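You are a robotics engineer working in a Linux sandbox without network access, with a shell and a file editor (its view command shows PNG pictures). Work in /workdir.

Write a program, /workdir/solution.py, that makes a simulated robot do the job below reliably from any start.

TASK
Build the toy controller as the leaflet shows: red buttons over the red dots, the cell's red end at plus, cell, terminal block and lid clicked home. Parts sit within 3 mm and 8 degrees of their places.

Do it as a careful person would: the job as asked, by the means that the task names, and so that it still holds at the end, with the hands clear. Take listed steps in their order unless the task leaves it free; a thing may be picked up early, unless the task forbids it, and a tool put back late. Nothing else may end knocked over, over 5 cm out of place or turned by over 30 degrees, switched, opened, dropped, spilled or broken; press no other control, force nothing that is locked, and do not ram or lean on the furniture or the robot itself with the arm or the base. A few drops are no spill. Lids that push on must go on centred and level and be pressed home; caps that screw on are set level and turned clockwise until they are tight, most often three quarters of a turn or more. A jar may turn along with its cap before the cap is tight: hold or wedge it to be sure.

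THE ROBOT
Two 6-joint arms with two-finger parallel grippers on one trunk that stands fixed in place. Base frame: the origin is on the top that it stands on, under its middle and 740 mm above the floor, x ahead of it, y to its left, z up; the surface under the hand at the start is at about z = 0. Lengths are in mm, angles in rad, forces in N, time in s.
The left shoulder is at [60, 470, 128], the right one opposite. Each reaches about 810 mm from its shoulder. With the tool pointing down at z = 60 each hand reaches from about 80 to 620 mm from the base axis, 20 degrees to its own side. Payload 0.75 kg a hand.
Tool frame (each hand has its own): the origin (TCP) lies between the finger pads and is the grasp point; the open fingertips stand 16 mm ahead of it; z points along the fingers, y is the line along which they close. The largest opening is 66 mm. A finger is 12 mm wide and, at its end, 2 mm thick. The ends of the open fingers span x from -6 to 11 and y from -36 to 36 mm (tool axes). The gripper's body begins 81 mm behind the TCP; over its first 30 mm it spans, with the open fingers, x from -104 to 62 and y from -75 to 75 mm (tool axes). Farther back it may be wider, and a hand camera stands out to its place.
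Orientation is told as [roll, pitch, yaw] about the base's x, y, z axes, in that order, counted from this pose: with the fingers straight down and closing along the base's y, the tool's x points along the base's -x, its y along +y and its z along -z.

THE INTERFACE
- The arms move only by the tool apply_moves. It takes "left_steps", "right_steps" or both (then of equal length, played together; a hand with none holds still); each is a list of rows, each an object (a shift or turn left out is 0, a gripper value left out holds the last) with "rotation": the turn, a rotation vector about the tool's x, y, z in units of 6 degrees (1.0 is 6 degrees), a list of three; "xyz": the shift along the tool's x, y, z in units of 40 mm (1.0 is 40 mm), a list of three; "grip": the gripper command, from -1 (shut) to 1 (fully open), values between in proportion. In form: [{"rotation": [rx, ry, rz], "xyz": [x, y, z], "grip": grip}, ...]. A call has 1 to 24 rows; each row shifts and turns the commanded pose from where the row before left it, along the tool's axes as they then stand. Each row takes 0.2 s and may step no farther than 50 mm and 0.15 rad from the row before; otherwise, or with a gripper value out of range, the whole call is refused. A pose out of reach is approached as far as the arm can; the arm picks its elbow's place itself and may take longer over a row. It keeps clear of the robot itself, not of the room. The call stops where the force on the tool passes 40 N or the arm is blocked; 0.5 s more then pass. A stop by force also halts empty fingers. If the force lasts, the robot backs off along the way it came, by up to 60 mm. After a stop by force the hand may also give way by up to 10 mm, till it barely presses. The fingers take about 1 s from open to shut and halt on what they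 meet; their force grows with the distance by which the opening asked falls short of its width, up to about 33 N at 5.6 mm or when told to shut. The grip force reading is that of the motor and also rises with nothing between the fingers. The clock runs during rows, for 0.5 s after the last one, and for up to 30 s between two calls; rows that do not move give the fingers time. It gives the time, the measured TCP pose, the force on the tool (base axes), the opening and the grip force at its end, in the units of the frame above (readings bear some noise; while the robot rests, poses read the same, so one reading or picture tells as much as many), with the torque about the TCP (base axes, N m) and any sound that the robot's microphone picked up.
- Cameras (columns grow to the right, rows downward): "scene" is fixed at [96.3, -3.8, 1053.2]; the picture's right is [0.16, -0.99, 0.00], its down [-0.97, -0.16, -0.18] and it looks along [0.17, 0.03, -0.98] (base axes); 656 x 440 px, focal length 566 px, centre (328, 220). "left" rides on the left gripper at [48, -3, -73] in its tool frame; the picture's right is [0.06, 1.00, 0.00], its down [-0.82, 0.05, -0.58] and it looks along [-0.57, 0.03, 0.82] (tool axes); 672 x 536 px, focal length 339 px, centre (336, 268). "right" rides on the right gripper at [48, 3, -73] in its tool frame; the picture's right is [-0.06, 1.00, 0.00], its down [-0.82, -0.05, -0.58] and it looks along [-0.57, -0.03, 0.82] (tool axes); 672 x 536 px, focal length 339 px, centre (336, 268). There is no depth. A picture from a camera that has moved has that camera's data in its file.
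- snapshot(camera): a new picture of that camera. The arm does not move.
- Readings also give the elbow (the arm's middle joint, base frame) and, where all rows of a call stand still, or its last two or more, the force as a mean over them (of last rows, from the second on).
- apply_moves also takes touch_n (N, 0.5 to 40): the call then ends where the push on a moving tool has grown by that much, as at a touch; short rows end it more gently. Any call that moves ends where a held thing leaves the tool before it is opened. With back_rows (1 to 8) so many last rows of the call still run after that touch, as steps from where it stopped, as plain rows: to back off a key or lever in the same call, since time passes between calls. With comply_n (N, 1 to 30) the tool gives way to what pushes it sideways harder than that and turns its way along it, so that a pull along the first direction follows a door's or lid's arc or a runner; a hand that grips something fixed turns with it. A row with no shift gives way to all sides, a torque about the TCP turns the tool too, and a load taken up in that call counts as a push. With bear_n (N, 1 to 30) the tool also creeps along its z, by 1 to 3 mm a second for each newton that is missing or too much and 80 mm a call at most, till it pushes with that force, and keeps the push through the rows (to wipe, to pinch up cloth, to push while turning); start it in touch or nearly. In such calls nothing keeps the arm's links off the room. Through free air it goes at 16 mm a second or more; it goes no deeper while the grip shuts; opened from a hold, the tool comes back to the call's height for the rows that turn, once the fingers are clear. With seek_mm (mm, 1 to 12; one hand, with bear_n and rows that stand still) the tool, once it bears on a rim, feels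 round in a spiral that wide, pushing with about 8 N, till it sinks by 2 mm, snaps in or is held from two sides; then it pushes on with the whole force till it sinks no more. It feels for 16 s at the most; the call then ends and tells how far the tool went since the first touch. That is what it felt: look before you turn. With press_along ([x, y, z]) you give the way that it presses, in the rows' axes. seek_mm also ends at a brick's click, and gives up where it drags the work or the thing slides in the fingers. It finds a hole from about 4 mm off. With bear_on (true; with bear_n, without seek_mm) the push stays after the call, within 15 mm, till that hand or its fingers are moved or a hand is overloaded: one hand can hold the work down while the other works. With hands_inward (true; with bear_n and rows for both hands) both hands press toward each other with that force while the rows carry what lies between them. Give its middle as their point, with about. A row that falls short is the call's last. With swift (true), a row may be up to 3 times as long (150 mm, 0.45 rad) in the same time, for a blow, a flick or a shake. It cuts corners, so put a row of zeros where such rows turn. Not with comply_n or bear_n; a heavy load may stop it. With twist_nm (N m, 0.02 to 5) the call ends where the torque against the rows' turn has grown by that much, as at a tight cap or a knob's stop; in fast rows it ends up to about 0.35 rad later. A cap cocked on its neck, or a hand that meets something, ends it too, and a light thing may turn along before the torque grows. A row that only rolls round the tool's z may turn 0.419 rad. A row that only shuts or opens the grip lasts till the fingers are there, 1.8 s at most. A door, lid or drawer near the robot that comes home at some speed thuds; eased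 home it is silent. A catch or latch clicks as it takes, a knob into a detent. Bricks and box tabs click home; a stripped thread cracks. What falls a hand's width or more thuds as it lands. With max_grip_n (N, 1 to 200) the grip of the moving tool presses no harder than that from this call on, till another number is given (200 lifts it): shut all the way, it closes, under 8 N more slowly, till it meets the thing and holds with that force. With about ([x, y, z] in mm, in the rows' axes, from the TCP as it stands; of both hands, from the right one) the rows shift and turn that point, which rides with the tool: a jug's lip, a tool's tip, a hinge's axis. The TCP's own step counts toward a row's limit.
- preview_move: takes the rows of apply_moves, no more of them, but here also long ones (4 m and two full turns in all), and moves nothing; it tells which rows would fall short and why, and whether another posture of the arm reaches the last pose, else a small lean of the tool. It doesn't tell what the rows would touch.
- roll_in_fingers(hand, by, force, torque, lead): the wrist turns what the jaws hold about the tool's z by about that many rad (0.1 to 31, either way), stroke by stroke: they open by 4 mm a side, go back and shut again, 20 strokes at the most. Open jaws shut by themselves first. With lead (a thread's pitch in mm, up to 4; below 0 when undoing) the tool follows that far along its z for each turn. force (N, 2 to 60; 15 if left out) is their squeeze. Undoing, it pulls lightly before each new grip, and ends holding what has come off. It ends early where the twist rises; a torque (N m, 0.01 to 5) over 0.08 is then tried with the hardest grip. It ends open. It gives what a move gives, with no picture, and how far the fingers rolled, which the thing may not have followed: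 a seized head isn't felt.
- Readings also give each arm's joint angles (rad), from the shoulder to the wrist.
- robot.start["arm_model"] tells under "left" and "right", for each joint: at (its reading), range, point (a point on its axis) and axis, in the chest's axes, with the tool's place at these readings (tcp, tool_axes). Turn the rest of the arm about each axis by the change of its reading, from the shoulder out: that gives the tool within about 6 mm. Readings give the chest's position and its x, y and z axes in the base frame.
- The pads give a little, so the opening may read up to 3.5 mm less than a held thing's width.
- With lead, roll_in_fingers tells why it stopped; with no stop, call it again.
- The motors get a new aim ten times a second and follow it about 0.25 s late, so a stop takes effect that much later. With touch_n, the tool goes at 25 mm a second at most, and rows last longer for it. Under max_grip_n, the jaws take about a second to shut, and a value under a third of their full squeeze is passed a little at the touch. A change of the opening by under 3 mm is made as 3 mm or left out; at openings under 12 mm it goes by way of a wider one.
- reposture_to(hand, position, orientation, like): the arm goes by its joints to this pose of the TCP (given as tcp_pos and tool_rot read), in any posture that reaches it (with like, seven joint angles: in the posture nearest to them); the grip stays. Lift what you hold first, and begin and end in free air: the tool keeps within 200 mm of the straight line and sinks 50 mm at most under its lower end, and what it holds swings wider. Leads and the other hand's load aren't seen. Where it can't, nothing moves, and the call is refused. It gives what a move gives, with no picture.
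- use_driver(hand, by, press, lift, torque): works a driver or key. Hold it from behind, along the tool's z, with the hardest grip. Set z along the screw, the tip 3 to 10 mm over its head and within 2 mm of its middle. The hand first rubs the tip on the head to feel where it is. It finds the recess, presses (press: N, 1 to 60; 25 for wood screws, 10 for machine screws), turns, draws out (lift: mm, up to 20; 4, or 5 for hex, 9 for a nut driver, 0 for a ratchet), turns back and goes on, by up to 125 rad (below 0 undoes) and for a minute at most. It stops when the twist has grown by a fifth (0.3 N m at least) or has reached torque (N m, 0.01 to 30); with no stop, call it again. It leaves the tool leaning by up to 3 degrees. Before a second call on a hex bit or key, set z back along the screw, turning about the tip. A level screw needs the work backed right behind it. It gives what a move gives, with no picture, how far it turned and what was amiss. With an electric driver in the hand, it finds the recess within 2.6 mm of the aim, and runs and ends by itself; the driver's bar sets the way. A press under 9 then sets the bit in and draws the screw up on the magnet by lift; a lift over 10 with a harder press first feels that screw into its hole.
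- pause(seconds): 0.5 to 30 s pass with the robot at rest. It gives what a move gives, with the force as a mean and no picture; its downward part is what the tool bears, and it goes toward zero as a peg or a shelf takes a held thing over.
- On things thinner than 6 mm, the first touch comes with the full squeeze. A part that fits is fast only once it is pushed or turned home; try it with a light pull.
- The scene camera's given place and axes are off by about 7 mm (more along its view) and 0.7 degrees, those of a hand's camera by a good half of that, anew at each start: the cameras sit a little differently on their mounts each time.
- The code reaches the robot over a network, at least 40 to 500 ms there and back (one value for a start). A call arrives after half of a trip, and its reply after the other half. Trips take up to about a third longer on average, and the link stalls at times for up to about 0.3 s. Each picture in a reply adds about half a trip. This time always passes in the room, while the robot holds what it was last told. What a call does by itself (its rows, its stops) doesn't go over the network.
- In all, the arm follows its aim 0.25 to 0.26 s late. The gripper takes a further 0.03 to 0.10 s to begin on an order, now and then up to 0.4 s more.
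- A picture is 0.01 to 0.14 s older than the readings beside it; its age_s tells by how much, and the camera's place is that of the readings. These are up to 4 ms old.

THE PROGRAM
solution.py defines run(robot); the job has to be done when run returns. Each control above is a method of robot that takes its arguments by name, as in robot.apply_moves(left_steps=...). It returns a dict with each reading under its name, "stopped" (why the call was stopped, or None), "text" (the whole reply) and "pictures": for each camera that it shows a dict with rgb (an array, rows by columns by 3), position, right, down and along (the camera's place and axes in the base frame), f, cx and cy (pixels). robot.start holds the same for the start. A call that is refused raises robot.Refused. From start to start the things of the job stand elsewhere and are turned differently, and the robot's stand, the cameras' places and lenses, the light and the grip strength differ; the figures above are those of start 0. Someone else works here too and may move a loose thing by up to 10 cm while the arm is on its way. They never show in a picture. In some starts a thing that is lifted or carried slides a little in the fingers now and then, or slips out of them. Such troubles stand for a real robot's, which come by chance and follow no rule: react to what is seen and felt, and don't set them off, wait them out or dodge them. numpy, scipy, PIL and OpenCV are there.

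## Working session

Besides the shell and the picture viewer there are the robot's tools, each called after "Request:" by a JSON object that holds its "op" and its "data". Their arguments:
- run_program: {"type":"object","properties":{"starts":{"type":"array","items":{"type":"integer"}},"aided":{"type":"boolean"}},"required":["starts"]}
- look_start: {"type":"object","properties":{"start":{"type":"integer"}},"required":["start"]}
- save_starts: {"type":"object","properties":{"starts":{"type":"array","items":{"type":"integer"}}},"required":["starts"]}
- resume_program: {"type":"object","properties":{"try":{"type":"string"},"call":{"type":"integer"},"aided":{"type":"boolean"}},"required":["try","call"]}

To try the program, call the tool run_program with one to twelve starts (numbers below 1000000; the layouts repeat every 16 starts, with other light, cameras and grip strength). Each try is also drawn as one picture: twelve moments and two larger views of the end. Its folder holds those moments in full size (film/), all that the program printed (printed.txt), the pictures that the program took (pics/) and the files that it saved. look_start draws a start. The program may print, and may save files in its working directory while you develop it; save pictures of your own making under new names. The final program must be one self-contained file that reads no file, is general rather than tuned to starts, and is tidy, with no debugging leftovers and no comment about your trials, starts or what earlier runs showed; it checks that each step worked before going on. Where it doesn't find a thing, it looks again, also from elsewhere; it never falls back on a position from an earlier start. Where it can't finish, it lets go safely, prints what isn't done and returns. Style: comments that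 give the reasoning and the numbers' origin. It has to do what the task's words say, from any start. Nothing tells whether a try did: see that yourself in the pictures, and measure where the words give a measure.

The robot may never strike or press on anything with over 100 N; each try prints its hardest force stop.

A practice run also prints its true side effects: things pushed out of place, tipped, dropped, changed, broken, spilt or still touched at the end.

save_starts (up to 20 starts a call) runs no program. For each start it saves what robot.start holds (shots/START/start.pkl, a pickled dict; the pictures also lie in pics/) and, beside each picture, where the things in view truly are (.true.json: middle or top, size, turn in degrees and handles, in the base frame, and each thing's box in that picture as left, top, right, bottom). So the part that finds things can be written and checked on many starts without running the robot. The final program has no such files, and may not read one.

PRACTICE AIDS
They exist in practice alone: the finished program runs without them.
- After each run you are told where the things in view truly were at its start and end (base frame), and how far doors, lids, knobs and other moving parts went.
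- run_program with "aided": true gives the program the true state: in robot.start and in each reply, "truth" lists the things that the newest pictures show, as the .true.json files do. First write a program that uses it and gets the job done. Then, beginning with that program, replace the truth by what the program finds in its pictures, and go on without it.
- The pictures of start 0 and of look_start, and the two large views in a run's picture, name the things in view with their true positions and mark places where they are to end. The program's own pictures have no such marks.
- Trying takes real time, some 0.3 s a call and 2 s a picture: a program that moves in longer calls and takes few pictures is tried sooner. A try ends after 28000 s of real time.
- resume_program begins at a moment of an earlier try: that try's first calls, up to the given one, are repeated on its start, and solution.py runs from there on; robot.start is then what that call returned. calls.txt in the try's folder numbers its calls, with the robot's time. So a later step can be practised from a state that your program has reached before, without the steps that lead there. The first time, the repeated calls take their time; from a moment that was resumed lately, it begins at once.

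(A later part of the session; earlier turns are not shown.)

```bash
cd /workdir; cat src/f_arm.py src/g_plan.py
```

```text
# ----------------------------------------------------------------------------- one arm

class Trouble(Exception):
    """A step went wrong; the job looks again and takes that step afresh."""


# A picture that makes no sense ends in one of the numerical errors, and is dealt with in the same way.
MISHAPS = Trouble, ValueError, np.linalg.LinAlgError


def between(a, b, share):
    return nudged(a, share * difference(b, a))


def rows_needed(a, b, mm, rad):
    step = difference(b, a)
    return max(1, int(np.ceil(max(norm(step[:3]) / mm, norm(step[3:]) / rad))))


class Link:
    """The robot's controls, with refusals turned into trouble and the clicks that it hears counted."""

    def __init__(self, robot):
        self.robot, self.start, self.clicks = robot, robot.start, 0

    def call(self, control, **arguments):
        try:
            reply = getattr(self.robot, control)(**arguments)
        except self.robot.Refused as refusal:
            raise Trouble(f"the robot refused a move: {refusal}") from None
        self.clicks += any(sound in str(reply.get("heard")) for sound in ("snap", "click"))
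        return reply


# How far each joint's aim must lie beyond its reading for each N mm that it is to press with (rad).
JOINT_GIVE = np.array([10, 4.3, 4.3, 12, 10, 45]) / 1e6


class Arm:
    """Moves one hand to true poses, allowing for its joints' friction, and takes its pictures."""

    def __init__(self, link, side):
        self.link, self.side = link, side
        self.calibration = Calibration(side)
        self.gains = np.ones(3, np.float32)
        self.held = None
        self.read(link.start)
        self.aim, self.heading, self.in_step = self.q, np.zeros(6), False
        # Each joint comes to rest off its aim by: bias + give * load - friction * way it last went.
        self.lag_terms = np.c_[[0, 1, 1.5, 0, 0, 0], [0, 2.5, 2.4, 0, 2.3, 0], [5, 11, 8.8, 2.2, 3, 4.8]] / 1000
        self.lag_doubt = np.array([np.diag([0.003, 0.001, 0.3 * friction]) ** 2 for friction in self.lag_terms[:, 2]])

    def read(self, reply):
        """The joint angles and the tool's pose are read with independent noise, so both are used."""
        axes = Rotation.from_euler("xyz", reply[f"{self.side}_tool_rot"]).as_matrix() @ FINGERS_DOWN
        angles = np.delete(reply[f"{self.side}_joint angles"], 2) * JOINT_SIGN[self.side]
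        other = solve_joints(self.side, pose(reply[f"{self.side}_tcp_pos"], axes))
        self.q = self.reading = np.where(abs(other - angles) < 0.01, (angles + other) / 2, angles)
        self.opening, self.reply = reply[f"{self.side}_opening"], reply

    @property
    def tool(self):
        return self.calibration.tool(self.q)

    def lag_features(self, q, heading):
        return np.c_[np.ones(6), joint_loads(self.side, q), -heading]

    def lag(self, q, heading):
        return (self.lag_terms * self.lag_features(q, heading)).sum(1)

    def learn_lag(self, joints):
        features, surprise = self.lag_features(self.q, self.heading), self.q - self.aim - self.lag(self.q, self.heading)
        for j in np.nonzero(joints)[0]:
            spread = self.lag_doubt[j] @ features[j]
            gain = spread / (features[j] @ spread + 0.002 ** 2)
            self.lag_terms[j] += gain * surprise[j]
            self.lag_doubt[j] -= np.outer(gain, spread)

    def jump(self, q):
        """Goes to an absolute aim, which also tells us again what the robot's own aim is."""
        heading = np.sign(q - self.q)
        aim = q - self.lag(q, heading)
        T = chain(self.side, aim)[0]
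        self.read(self.link.call(
            "reposture_to", hand=self.side, position=T[:3, 3].tolist(), like=np.insert(aim * JOINT_SIGN[self.side], 2, 0).tolist(),
            orientation=Rotation.from_matrix(T[:3, :3] @ FINGERS_DOWN).as_euler("xyz").tolist()))
        self.aim, self.heading, self.in_step = aim, heading, not self.reply["stopped"]

    def play(self, aims, opening=None):
        """Sends the rows that lead from the present aim through these. Gives why they stopped short, or None."""
        rows, corners = [], [chain(self.side, aim)[0] for aim in [self.aim] + aims]
        for a, b in zip(corners, corners[1:]):
            n = rows_needed(a, b, 49, 0.148)
            for k in range(n):
                step = inverse(between(a, b, k / n)) @ between(a, b, (k + 1) / n)
                rows.append({"xyz": (step[:3, 3] / 40).tolist(), "rotation": (rotvec(step[:3, :3]) / (6 * DEG)).tolist()})
        if opening is not None:
            rows[0]["grip"] = grip_value(opening)
        for k in range(0, len(rows), 24):
            self.read(self.link.call("apply_moves", **{f"{self.side}_steps": rows[k:k + 24]}))
            short = [words for words in ("out of reach", "would meet") if words in self.reply["text"]]
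            if self.reply["stopped"] or short:
                self.aim, self.heading, self.in_step = self.q, np.zeros(6), False
                return self.reply["stopped"] or short[0]
        self.aim = aims[-1]
        return None

    def follow(self, goals, opening=None, onward=False, free=True):
        """Passes through these joint readings, one a row. Gives why it stopped short, or None.

        `onward` is for a short move that goes on from the last one, and `free` for one that touches nothing.
        """
        if not self.in_step:
            with contextlib.suppress(Trouble):
                self.jump(self.q)
        start, q, heading, aims = self.q, self.q, self.heading, []
        # What the lag's model missed stays much the same while a joint goes on a little the same way.
        unexplained = onward * (start - self.aim - self.lag(start, heading))
        for goal in goals:
            moves = abs(goal - q) > 0.0007
            heading, q = np.where(moves, np.sign(goal - q), heading), np.where(moves, goal, q)
            unexplained = unexplained * (heading == self.heading)
            aims.append(q - self.lag(q, heading) - unexplained * np.exp(-((q - start) / 0.1) ** 2))
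        why = self.play(aims, opening)
        if not why:
            self.heading = heading
            if self.in_step and free:
                self.learn_lag((abs(q - start) > 0.01) & (abs(self.q - q) < 0.02))
        return why

    def bear(self, point, forces):
        """Presses at a point with these forces (N), one a row, and lets up again.

        The soft joints act as springs, so an aim beyond the touch sets the force and its direction.
        The robot's own bear_n only sets the downward part, and shoves sideways half as hard.
        """
        _, axes, at = chain(self.side, self.q)
        base = self.calibration.base
        bends = JOINT_GIVE * (np.array(forces) @ base[:3, :3] @ np.cross(axes, apply(inverse(base), point) - at).T)
        friction = self.lag_terms[:, 2] * (np.clip(bends / 0.002, -1, 1) - self.heading)
        start = self.aim
        if not self.play(list(start + bends + friction)):
            self.play([start])

    def joints(self, tool):
        q = self.calibration.joints(tool)
        if np.isnan(q).any():
            raise Trouble("a pose is out of reach")
        return q

    def straight(self, start, goal, mm):
        n = rows_needed(start, goal, mm, 0.11)
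        return [self.joints(between(start, goal, (k + 1) / n)) for k in range(n)]

    def grip(self, opening):
        self.read(self.link.call("apply_moves", **{f"{self.side}_steps": [{"grip": grip_value(opening)}]}))

    def find_fingertips(self, pictures):
        """Corrects the camera's mount. In the mean of several pictures only the fingers stay sharp."""
        nominal = NOMINAL_EYE[self.side]
        self.calibration.mount = shifted(nominal, -fingertip_shift(np.mean(pictures, 0, np.float32), nominal))
        self.calibration.set(self.calibration.errors)

    def look(self):
        picture = self.link.call("snapshot", camera=self.side)["pictures"][self.side]
        told = solve_joints(self.side, pose(picture["position"], np.c_[picture["right"], picture["down"], picture["along"]])
                            @ inverse(NOMINAL_EYE[self.side]))
        reading = np.where(abs(told - self.reading) < 0.01, (told + self.reading) / 2, self.reading)
        rgb = np.asarray(picture["rgb"], np.float32)
        camera, doubt = self.calibration.predict(reading)
        fingers = render(Model(finger_faces(self.opening, 85)), inverse(self.calibration.eye))[0] > 0
        usable = ~grow(fingers, 4)
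        mat = bare_mat(rgb, ~grow(fingers, 10), camera, min(doubt, 30))
        if mat.sum() > 4000:
            self.gains = MAT_COLOUR / np.maximum(np.median(rgb[mat], 0), 10)
        found = camera_from_grid(rgb, ~grow(~mat, 3), camera, doubt > 2)
        rgb, self.q = rgb * self.gains, reading
        if found:
            measured, covariance = found
            if doubt > 4:
                shift = squares_off(rgb, measured)
            else:
                shift = np.round((camera[:3, 3] - measured[:3, 3]) / GRID_PITCH) * GRID_PITCH * [1, 1, 0]
            if shift is not None and norm(measured[:3, 3] + shift - camera[:3, 3]) < 5 + 3 * doubt:
                self.calibration.learn(reading, shifted(measured, shift), covariance)
                camera = self.calibration.weighed(reading, shifted(measured, shift), covariance)
                self.q = self.joints(camera @ inverse(self.calibration.eye))
        view = View(camera, rgb, usable)
        view.doubt = self.calibration.predict(reading)[1]
        return view


def grip_value(opening):
    return float(np.clip(2 * opening / WIDE_OPEN - 1, -1, 1))


# ----------------------------------------------------------------------------- room for the hand

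def finger_points():
    """Points on both fingers: their place with the jaws shut, and their share of the way out."""
    points = []
    for back in (0, 3, 7, 12, 18, 25, 33, 42, 52, 64, 78):
        x0, x1, thick = finger_section(TIP - back)
        for x, s in itertools.product(np.linspace(x0, x1, 4 if back < 20 else 3), (-1, 1)):
            points += [(x, s * thick, TIP - back, s, 1), (x, s * thick / 2, TIP - back, s, 0.5)]
            if back < 10:
                points.append((x, s * 1.5, TIP - back, s, 0))
    return np.array(points, np.float32)


FINGER_POINTS = finger_points()
# The underside of the gripper's body with the camera, and its sides up toward the wrist.
BODY_POINTS = np.array(
    [(x, y, -81) for x in np.linspace(-104, 30, 9) for y in np.linspace(-75, 75, 9) if x > -50 or abs(y) < 60]
    + [(x, y, z) for x in (46, 62) for y in (-25, 0, 25) for z in (-78, -111)]
    + [(x, y, z) for x, y in ((-104, 0), (60, 0), (0, -75), (0, 75)) for z in (-111, -150, -220)], np.float32)
# The hand camera's lines of sight to what the fingers hold.
SIGHT_POINTS = np.array([(3.5 + 44.5 * k, y * (1 - k), 12 - 85 * k) for k in np.arange(0.2, 1, 0.03) for y in (-8, 8)], np.float32)
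GAP = 4.5       # between each open finger and the part; the hand arrives within about 2 mm
TIGHT_GAP = 1.8     # for a part that lies close to something


class Room:
    """Heights of all that the hand must keep clear of, widened for the fingers and for the body."""

    def __init__(self, heights, margin=1):
        self.heights, self.for_fingers, self.for_body = heights, widen(heights, margin), widen(heights, margin + 9)

    def over(self, tools, points, heights):
        placed = points @ tools[:, :3, :3].astype(np.float32).swapaxes(1, 2) + tools[:, None, :3, 3].astype(np.float32)
        return (placed[..., 2] - height_at(heights, placed)).min(1)

    def clearance(self, tools, widths, gap=GAP):
        """How far each tool pose may sink before it touches; the body is given 7 mm more."""
        fingers = np.tile(FINGER_POINTS[:, :3], (len(tools), 1, 1))
        fingers[..., 1] += FINGER_POINTS[:, 3] * (np.reshape(widths, (-1, 1)) / 2 + gap * FINGER_POINTS[:, 4])
        return np.minimum(self.over(tools, fingers, self.for_fingers), self.over(tools, BODY_POINTS, self.for_body) - 7)


def spare_lean(arm, q):
    """How much farther the upper arm may lean back (rad) before its top is within 70 mm of the side wall."""
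    to_wall = SIDE_WALL - 70 - abs(apply(arm.calibration.base, SHOULDER[arm.side])[0])
    return q[..., 1] + np.arcsin(np.clip(to_wall / (UPPER_ARM[2] * abs(np.sin(q[..., 0])) + 1), 0, 0.9))


def strain(arm, tools):
    """A cost that grows toward the joints' limits, where the arm is least exact; infinite beyond."""
    q = arm.calibration.rough_joints(tools)
    spare = np.minimum(q - JOINT_LOW, JOINT_HIGH - q)
    spare[..., 1] = np.minimum(spare[..., 1], spare_lean(arm, q))
    spare = np.nan_to_num(spare, nan=-1)
    cost = np.exp(-abs(spare) / [0.1, 0.1, 0.2, 0.1, 0.05, 0.15]) @ [1, 1, 2, 1, 1, 1]
    straight_wrist = 3 * np.exp(-abs(q[..., 4]) / 0.2)
    return np.where((spare > 0).all(-1), cost + straight_wrist, np.inf)


def raised(tools, by):
    return tools + pose(by * UP) - np.eye(4)


# ----------------------------------------------------------------------------- grasps

class Grasps:
    """The ways to hold a kind of part: tool poses in the part's frame, with widths and costs."""

    def __init__(self, pairs):
        """Each pair of faces is (frame, width, half length, half height, widest angle to its z); the jaws close along y."""
        rows = []
        for frame, width, half_x, half_z, widest in pairs:
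            angles = np.arange(-widest, min(widest + 1, 180), 10) * DEG
            face = np.array([(x, 0, z) for x in np.arange(0.5 - half_x, half_x) for z in np.arange(0.5 - half_z, half_z)])
            slides = (0, -0.4 * half_x, 0.4 * half_x) if half_x > 10 else (0,)
            for angle, turn, depth, slide in itertools.product(angles, (0, np.pi), (-1.5, 0, 1.5, 3, 4.5), slides):
                tool = pose([slide, 0, 0], ry(angle) @ rz(turn)) @ pose([-TIP_MIDDLE, 0, depth - TIP])
                x, _, z = apply(inverse(tool), face).T
                # The fingers must have a hold even if they come 1.5 mm short.
                held = (z < TIP - 1.5) & (x > finger_section(z)[0]) & (x < finger_section(z)[1])
                if held.sum() >= 15:
                    cost = 22 / held.sum() + 0.05 * abs(face[held, 0].mean()) + 0.03 * abs(slide) + 0.004 * width
                    rows.append((frame @ tool, width, cost))
        self.tools, self.widths, self.costs = (np.array(column) for column in zip(*rows))


ACROSS, LENGTHWISE, FROM_TOP = np.eye(4), pose(axes=rz(QUARTER)), pose(axes=rx(QUARTER))
# Round things touch the fingers along a line, taken as a strip 4 mm wide. No finger goes on a button.
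# The cell is held near an end: if that end meets its contact, it has no lever to turn the cell in the fingers.
# A pad's stem can be reached only from its end.
GRASPS = {SWITCH: Grasps([(ACROSS, 9.7, 14, 8, 180), (LENGTHWISE, 27.8, 5, 8, 180),
                          (shifted(FROM_TOP, [-7, 0, 0]), 15.8, 7, 5, 180)]),
          TERMINAL: Grasps([(ACROSS, 10.8, 11, 7.5, 180), (LENGTHWISE, 21.8, 5.5, 7.5, 180),
                            (FROM_TOP, 14.8, 11, 5.5, 180)]),
          PAD: Grasps([(ACROSS, 13, 11, 4, 180), (LENGTHWISE, 22, 6.5, 4, 180),
                       (shifted(FROM_TOP, -6 * UP), 20, 5, 2, 180), (shifted(LENGTHWISE, -11 * UP), 10, 2, 5, 20)]),
          CELL: Grasps([(pose([x, 0, 0]), 14, 8, 2, 180) for x in (-15, 15)]),
          LID: Grasps([(pose([0, 0, 7.25], rz(k * 15 * DEG)), 21.8, 2, 7, 180) for k in range(12)])}
HOVER = 45.0
STOP_COST, TIGHT_COST = 1.5, 2.5
# How a part may be put down on the way, and the extra cost where it is apt to topple or roll.
PUT_DOWN = {SWITCH: zip(ON_ANY_FACE, (0, 0, 0, 1, 1)), TERMINAL: zip(ON_ANY_FACE, (0, 0, 0, 1, 1, 0)),
            PAD: [(rx(QUARTER), 0), (rx(-QUARTER), 0), (rx(np.pi), 0), (np.eye(3), 3)], CELL: [(np.eye(3), 3)], LID: []}
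PUT_DOWN = {kind: list(ways) for kind, ways in PUT_DOWN.items()}


def grasp_costs(kind, poses, arms, room, tilt_weight, gap=GAP):
    """cost[pose, arm, grasp] of having the hand on a part that lies at one of these poses."""
    grasps = GRASPS[kind]
    costs = np.full((len(poses), len(arms), len(grasps.tools)), np.inf)
    for row, where in zip(costs, poses):
        tools = where @ grasps.tools
        tilt = np.arccos(np.clip(-tools[:, 2, 2], -1, 1))
        few = np.nonzero((tilt < 56 * DEG) & (abs(tools[:, 2, 1]) < 0.65))[0]
        reach = np.array([np.maximum(strain(arm, tools[few]), strain(arm, raised(tools[few], HOVER))) for arm in arms])
        reached = np.isfinite(reach).any(0)
        few, reach = few[reached], reach[:, reached]
        if len(few):
            clear = room.clearance(tools[few], grasps.widths[few], gap)
            cost = tilt_weight * (tilt[few] / (40 * DEG)) ** 2 + 3 * np.exp(-np.maximum(clear, -5) / 1.2)
            cost += 2.5 * (room.over(tools[few], SIGHT_POINTS, room.heights) < 0)
            row[:, few] = reach + np.where(clear > -1, cost + 2 * abs(tools[few, 2, 1]), np.inf)
    return costs


def free_spots(room, part):
    """Bare, level spots for putting a part down: some near it, some before the housing for both hands."""
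    spots = [(x, -112) for x in range(-105, 106, 35)]
    spots += sorted(itertools.product((-300, -255, -210, -165, 160, 210, 260, 300), (-45, 20, 90, 130)),
                    key=lambda spot: norm(spot - (part.where[:2, 3] + [0, 30]) / 2))
    disc = np.array(list(itertools.product(range(-26, 27, 2), repeat=2)))
    disc = disc[norm(disc) < 27]
    level = [(*spot, height_at(room.heights, np.array(spot))) for spot in spots
             if np.ptp(height_at(room.heights, spot + disc)) < 0.5]
    return [spot for spot in level if spot[1] < MAT_Y[0]] + [spot for spot in level if spot[1] > MAT_Y[0]][:4]


def stops_for(part, room):
    """The poses in which a part may be put down, and their extra costs."""
    kind = part.kind
    ways = [(pose([x, y, z - (kind.edges @ rest[2]).min()], rz(k * 30 * DEG) @ rest), cost)
            for x, y, z in free_spots(room, part) for rest, cost in PUT_DOWN[kind] for k in range(12)]
    return [stop for stop, _ in ways], np.array([cost for _, cost in ways])


class Plan:
    """The next carry of a part: with which arm and grasp, and to which pose (a place's, or a stop's)."""

    def __init__(self, cost, part, arm, grasp, gap, place, goal):
        self.cost, self.part, self.arm, self.gap, self.place, self.goal = cost, part, arm, gap, place, goal
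        self.grasp, self.tool, self.width = grasp, GRASPS[part.kind].tools[grasp], GRASPS[part.kind].widths[grasp]


def plan_carry(part, places, arms, room, with_stops):
    """The cheapest way to any of the places: straight there, or by stops that turn the part or hand it over."""
    kind = part.kind
    goals = [(place, way) for place in places for way in place.ways]
    blocked = room.over(np.array([raised(place.seat, place.depth) for place, _ in goals]), kind.edges, room.heights) < -3
    roomy, tight = (grasp_costs(kind, [part.where], arms, room, 0.3, gap)[0] for gap in (GAP, TIGHT_GAP))
    taking = np.minimum(roomy, tight + TIGHT_COST) + GRASPS[kind].costs + part.grudge(arms)
    fitting = grasp_costs(kind, [way for _, way in goals], arms, room, 1.2)
    fitting[blocked] = np.inf
    onward, targets = fitting, goals
    stops, extra = stops_for(part, room) if with_stops else ([], None)
    if stops:
        at_stops = grasp_costs(kind, stops, arms, room, 0.3)
        for _ in range(3):
            rest_of_way = (at_stops + GRASPS[kind].costs + onward.min(0)).min((1, 2)) + extra + STOP_COST
            onward = np.concatenate([fitting, at_stops + rest_of_way[:, None, None]])
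        targets = goals + [(None, stop) for stop in stops]
    total = taking + onward
    # A part that lies askew in the housing sits in the fingers less surely than one taken from level ground.
    total[:len(goals)] += 4 * part.on_the_work
    target, arm, grasp = np.unravel_index(total.argmin(), total.shape)
    gap = GAP if roomy[arm, grasp] < tight[arm, grasp] + TIGHT_COST else TIGHT_GAP
    return Plan(total.min(), part, arms[arm], grasp, gap, *targets[target])


# ----------------------------------------------------------------------------- the places

class Place:
    """Where a part belongs. Its underside meets the rim `depth` over its seat; it is let go `short` of it."""

    def __init__(self, name, kind, seat, depth, short=0.0, clicks=False):
        self.name, self.kind, self.seat, self.depth, self.short, self.clicks = name, kind, seat, depth, short, clicks
        self.turns = [np.eye(4)] + [pose(axes=rz(np.pi))] * (kind in REVERSIBLE)
        self.ways = [raised(seat, short) @ turn for turn in self.turns]


LID_SEAT = pose([0, 0, WALL_TOP + 2])
BUTTON_TOP = FLOOR + 18.4
SIDES = ["left"] * 4 + ["right"] * 4
SWITCH_PLACES = [Place(f"{side} switch {k % 4 + 1}", SWITCH, arm @ pose([23, 0, FLOOR + 7.9]), POCKET_TOP - FLOOR)
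                 for k, (side, arm) in enumerate(zip(SIDES, ARMS_OF_CROSSES))]
PAD_PLACES = [Place(f"{side} key pad {k % 4 + 1}", PAD, arm @ pose([30, 0, BUTTON_TOP + 16], rz(QUARTER)), 9.8, 1.5)
              for k, (side, arm) in enumerate(zip(SIDES, ARMS_OF_CROSSES))]
# The leaflet's steps. The cell is let go early, since the fingers would meet the rails of its holder.
# A step that comes again is checked once more, after the work beside it.
STEPS = [[Place("cell", CELL, pose([0, -24, FLOOR + 7]), 12.6, 3.0, clicks=True)],
         [Place("terminal block", TERMINAL, pose([0, 24, FLOOR + 7.4]), 5.0, clicks=True)],
         SWITCH_PLACES[:4], SWITCH_PLACES[4:], SWITCH_PLACES[:4],
         [Place("lid", LID, LID_SEAT, LID_HEIGHT - 2, clicks=True)], PAD_PLACES[:4], PAD_PLACES[4:], PAD_PLACES[:4]]
```

```bash
cd /workdir; cat src/a_geometry.py src/b_shapes.py
```

```text
"""Builds the toy controller: cell, terminal block, eight switches, lid, eight key pads.

Everything is reckoned in the frame of the mat: origin on the table under the middle of the
controller's housing, X to the robot's right, Y away from it, Z up; mm and rad.
"""
import contextlib
import copy
import functools
import itertools

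import cv2
import numpy as np
from scipy.spatial import ConvexHull
from scipy.spatial.transform import Rotation


# ----------------------------------------------------------------------------- poses

def rot(vector):
    return Rotation.from_rotvec(vector).as_matrix()


def rotvec(matrix):
    return Rotation.from_matrix(matrix).as_rotvec()


def rx(a):
    c, s = np.cos(a), np.sin(a)
    return np.array([[1, 0, 0], [0, c, -s], [0, s, c]])


def ry(a):
    c, s = np.cos(a), np.sin(a)
    return np.array([[c, 0, s], [0, 1, 0], [-s, 0, c]])


def rz(a):
    c, s = np.cos(a), np.sin(a)
    return np.array([[c, -s, 0], [s, c, 0], [0, 0, 1]])


def pose(place=(0, 0, 0), axes=np.eye(3)):
    result = np.eye(4)
    result[:3, :3], result[:3, 3] = axes, place
    return result


def inverse(T):
    return pose(-T[:3, :3].T @ T[:3, 3], T[:3, :3].T)


def apply(T, points):
    return np.asarray(points) @ T[:3, :3].T + T[:3, 3]


def shifted(T, by):
    return pose(T[:3, 3] + by, T[:3, :3])


def nudged(T, step):
    """T moved by step[:3] and turned about its own origin by step[3:], in the outer axes."""
    return pose(T[:3, 3] + step[:3], rot(step[3:]) @ T[:3, :3])


def difference(a, b):
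    """The step that nudges b onto a."""
    return np.r_[a[:3, 3] - b[:3, 3], rotvec(a[:3, :3] @ b[:3, :3].T)]


def norm(vector, axis=-1):
    return np.linalg.norm(vector, axis=axis)


def unit(vector):
    return vector / norm(vector)[..., None]


UP = np.array([0, 0, 1.0])
DEG = np.pi / 180


# ----------------------------------------------------------------------------- the arms' build

# Shoulders, link lengths and joint ranges are those of robot.start["arm_model"]. The left arm
# counts its three roll joints the other way round; here both are counted like the right one.
SHOULDER = {"left": np.array([60, 470, 128.0]), "right": np.array([60, -470, 128.0])}
JOINT_SIGN = {"left": np.array([-1, 1, 1, -1, 1, -1]), "right": np.ones(6)}
UPPER_ARM, FOREARM, HAND = np.array([59.55, 0, 300]), 300.0, 199.8
# The elbow is straight at 0.2 rad and the wrist at 0; both are kept bent. The waist stops short of
# the camera post between the shoulders.
JOINT_LOW = np.array([-1.5, -1.75, 0.42, -3.0, 0.15, -3.0])
JOINT_HIGH = np.array([1.5, 1.17, 3.05, 3.0, 2.14, 3.0])
FINGERS_DOWN = np.diag([-1.0, 1, -1])


def chain(side, q):
    """The tool's pose in the robot's frame, with each joint's axis and a point on it."""
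    shoulder, waist = SHOULDER[side], rz(q[0])
    upper = waist @ ry(q[1])
    elbow, fore = shoulder + upper @ UPPER_ARM, upper @ ry(q[2])
    wrist, rolled = elbow + FOREARM * fore[:, 2], fore @ rz(q[3])
    tool = rolled @ ry(q[4]) @ rz(q[5])
    axes = np.array([UP, waist[:, 1], waist[:, 1], fore[:, 2], rolled[:, 1], tool[:, 2]])
    return pose(wrist + HAND * tool[:, 2], tool), axes, np.array([shoulder] * 2 + [elbow] + [wrist] * 3)


def solve_joints(side, T):
    """Elbow-up joint angles for tool poses (..., 4, 4) in the robot's frame; NaN out of reach."""
    x, y, z = np.moveaxis(T[..., :3, 3] - HAND * T[..., :3, 2] - SHOULDER[side], -1, 0)
    waist, out = np.arctan2(y, x), np.hypot(x, y)
    upper, crank = norm(UPPER_ARM), np.arctan2(UPPER_ARM[0], UPPER_ARM[2])
    cosine = (out ** 2 + z ** 2 - upper ** 2 - FOREARM ** 2) / (2 * upper * FOREARM)
    bend = np.arccos(np.where(abs(cosine) <= 1, cosine, np.nan))
    lift = np.arctan2(out, z) - np.arctan2(FOREARM * np.sin(bend), upper + FOREARM * np.cos(bend))
    cw, sw, ce, se = np.cos(waist), np.sin(waist), np.cos(lift + bend), np.sin(lift + bend)
    fore = np.stack([np.stack([cw * ce, sw * ce, -se], -1), np.stack([-sw, cw, 0 * cw], -1),
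                     np.stack([cw * se, sw * se, ce], -1)], -2)
    M = fore @ T[..., :3, :3]
    return np.stack([waist, lift - crank, bend + crank, np.arctan2(M[..., 1, 2], M[..., 0, 2]),
                     np.arccos(np.clip(M[..., 2, 2], -1, 1)), np.arctan2(M[..., 2, 1], -M[..., 2, 0])], -1)


def joint_loads(side, q):
    """Rough torque of the arm's own weight on each joint (N m), for links of 0.8, 0.7 and 0.9 kg."""
    tool, axes, at = chain(side, q)
    loads = np.zeros(6)
    for middle, mass, n in (((at[1] + at[2]) / 2, 0.8, 2), ((at[2] + at[3]) / 2, 0.7, 3),
                            (at[3] + 90 * tool[:3, 2], 0.9, 6)):
        lever = (middle - at[:n]) / 1000
        loads[:n] += 9.81 * mass * (axes[:n, 1] * lever[:, 0] - axes[:n, 0] * lever[:, 1])
    return loads


# ----------------------------------------------------------------------------- shapes
# A shape is a list of flat faces (corners, outward normal, material). All sizes below were
# measured by matching renderings to hand-camera pictures, with the mat's grid as the scale.

def span(half, middle=0):
    return middle - half, middle + half


def hull(material, points):
    points, faces = np.array(points, float), []
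    for plane in np.unique(ConvexHull(points).equations.round(5) + 0.0, axis=0):
        corners = points[abs(points @ plane[:3] + plane[3]) < 5e-3]
        spokes = corners - corners.mean(0)
        order = np.argsort(np.arctan2(spokes @ np.cross(plane[:3], spokes[0]), spokes @ spokes[0]))
        faces.append((corners[order], plane[:3], material))
    return faces


def block(material, xs, ys, zs):
    return hull(material, list(itertools.product(xs, ys, zs)))


def ring(middle, radius, axis, n):
    t = np.arange(n) * 2 * np.pi / n
    return np.array(middle) + np.roll(np.c_[0 * t, radius * np.cos(t), radius * np.sin(t)], axis, 1)


def rod(material, middle, radius, axis, ends, n=20):
    return hull(material, np.vstack([ring(middle + np.eye(3)[axis] * end, radius, axis, n) for end in ends]))


def spot(material, middle, radius, axis, sign=1, n=10):
    """A round mark on a face whose normal is +-axis."""
    return [(ring(middle, radius, axis, n)[::sign], sign * np.eye(3)[axis], material)]


def moved(faces, T):
    return [(apply(T, corners), T[:3, :3] @ normal, material) for corners, normal, material in faces]


def socket(half_x, half_y, wall, bottom, top, lead, drop):
    """Four wooden walls round an opening, whose mouth widens by `lead` over its last `drop` mm."""
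    faces = []
    for k in range(4):
        along, inner = (half_x + wall, half_y) if k % 2 == 0 else (half_y + wall, half_x)
        section = [(inner, bottom), (inner + wall, bottom), (inner + wall, top), (inner + lead, top),
                   (inner, top - drop)]
        side = hull("wood", [(x, y, z) for x in span(along) for y, z in section])
        faces += moved(side, pose(axes=rz(k * np.pi / 2)))
    return faces


class Model:
    """A shape made ready for rendering. Faces of one material and direction share one shade."""

    def __init__(self, faces):
        most = max(len(face[0]) for face in faces)
        self.faces = faces
        self.corners = np.array([np.vstack([c] + [c[-1:]] * (most - len(c))) for c, _, _ in faces])
        self.points = np.unique(self.corners.reshape(-1, 3).round(2), axis=0)
        self.normals = np.array([normal for _, normal, _ in faces])
        self.offsets = (self.normals * self.corners[:, 0]).sum(1)
        keys = [(material, *np.round(normal * 2.2).astype(int)) for _, normal, material in faces]
        shades = list(dict.fromkeys(keys))
        self.shade = np.array([shades.index(key) + 1 for key in keys])
        self.materials = [None] + [key[0] for key in shades]


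MAT_TOP, FLOOR, POCKET_TOP, WALL_TOP = 11.0, 14.0, 20.0, 38.0
MAT_X, MAT_Y = span(340), (-80, 220)
GRID_PITCH = 20.0
# The eight arms of the two crosses, left cross first; each frame's x points away from its cross.
ARMS_OF_CROSSES = [pose([x, 0, 0], rz(k * np.pi / 2)) for x in (-58, 58) for k in range(4)]
DOTS = np.array([apply(arm, [30, 0, FLOOR]) for arm in ARMS_OF_CROSSES])
STANDS = [pose([165 + 45 * k, y, 0]) for y in (-15, 55) for k in range(4)]


def housing_faces():
    faces = moved(socket(11.25, 5.8, 2.15, FLOOR, 19, 1, 1.6), pose([0, 24, 0]))
    for arm, dot in zip(ARMS_OF_CROSSES, DOTS):
        faces += moved(socket(14.25, 5.25, 2.15, FLOOR, POCKET_TOP, 1, 1.6), arm @ pose([23, 0, 0]))
        faces += spot("red", dot + 0.3 * UP, 3.05, 2, n=16)
    for s, colour in ((-1, "black"), (1, "red")):
        faces += block("wood", span(27.8), span(1, -24 + 8.4 * s), (FLOOR, 21))
        faces += block(colour, (28.4 * s, 37.7 * s), span(6.9, -24), (FLOOR, 24.8))
        contact = [(25.8, FLOOR), (28.4, FLOOR), (28.4, 24.8), (26.6, 24.8), (25.8, 23.6)]
        faces += hull("metal", [(s * x, y, z) for y in span(6.9, -24) for x, z in contact])
    for xs, ys in ((span(3.5, 33.2), span(1, -24)), (span(1, 33.2), span(3.5, -24)),
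                   (span(3.3, -33.2), span(1.6, -21.6))):
        faces += block("white", xs, ys, (24, 25))
    return faces


def stand_faces():
    return socket(5.55, 2.6, 4, MAT_TOP, 20.5, 0.9, 1.6)


def mat_faces():
    """The mat with what is fixed to it: pad stands, the cell's rest, the stops round the housing."""
    faces = [(corners, normal, None if normal[2] > 0.5 else material)
             for corners, normal, material in block("wood", MAT_X, MAT_Y, (0, MAT_TOP))]
    for stand in STANDS:
        faces += moved(stand_faces(), stand)
    for s in (-1, 1):
        faces += block("wood", span(20, -255), span(1.6, 165 + 7.5 * s), (MAT_TOP, 14))
        for t in (-1, 1):
            faces += block("wood", (86 * s, 110.5 * s), (48.3 * t, 56.5 * t), (MAT_TOP, 20))
            faces += block("wood", (102.3 * s, 110.5 * s), (34 * t, 56.5 * t), (MAT_TOP, 20))
    return faces


def wall_faces():
    """The housing's walls, which tint what lies behind them."""
    return socket(99, 45, 3, MAT_TOP, WALL_TOP, 0, 1)


# Each part's frame is in the middle of its body, z up and x along its length as it is fitted.
def switch_faces():
    faces = block("black", span(13.9), span(4.85), span(7.9))
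    faces += block("red", span(2.45, 7), span(2.2), (7, 10.5))
    for x in (-5, 1.5, 8):
        faces += block("metal", span(1.7, x), span(5.15), (-7.5, -3.6))
    for s in (-1, 1):
        faces += spot("brass", (11, 4.9 * s, 5), 1.6, 1, s) + spot("brass", (-11, 4.9 * s, -5), 1.6, 1, s)
    return faces


def terminal_faces():
    """Screws on top, wire holes on both long sides."""
    faces = block("green", span(10.9), span(5.4), span(7.4))
    for x in (-7.5, -2.5, 2.5, 7.5):
        faces += block("steel", span(1.55, x), span(5.6), (-2.2, 2))
        faces += spot("steel", (x, 0, 7.5), 2.1, 2)
    return faces


def pad_faces():
    return block("wood", span(11), span(6.5), span(4)) + block("wood", span(5), span(2), (-16, -3))


def cell_faces():
    faces = rod("blue", (0, 0, 0), 7, 0, (-24.5, 14.1)) + rod("red", (0, 0, 0), 7, 0, (14.1, 24.1))
    return faces + rod("metal", (0, 0, 0), 2.8, 0, (24, 25.2), 10) + spot("metal", (-24.9, 0, 0), 5.4, 0, -1, 16)


def lid_faces():
    """The knob and the collars of the slots; the plate is see-through. z = 0 is the plate's top."""
    faces = rod("white", (0, 0, 0), 10.9, 2, (0, 14.5), 24)
    for arm in ARMS_OF_CROSSES:
        faces += moved(socket(2.33, 5.35, 2.15, 0, 2.2, 1.2, 1.6), arm @ pose([30, 0, 0]))
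    return faces


def finger_section(z):
    """(least x, greatest x, thickness) of a finger at the tool's z: it widens behind its tip."""
    back = TIP - z
    return -1.5 - 0.18 * back, 8.5 + 0.26 * back, 2 + 0.3 * back


def finger_faces(opening, length):
    faces = []
    for s in (-1, 1):
        sections = [(z, *finger_section(z)) for z in (TIP, TIP - length)]
        faces += hull("black", [(x, s * (opening / 2 + t), z) for z, x0, x1, thick in sections
                                for x in (x0, x1) for t in (0, thick)])
    return faces


TIP, TIP_MIDDLE, WIDE_OPEN = 15.8, 3.5, 66.0
HOUSING, FIXTURES, WALLS = Model(housing_faces()), Model(housing_faces() + mat_faces()), Model(wall_faces())
```

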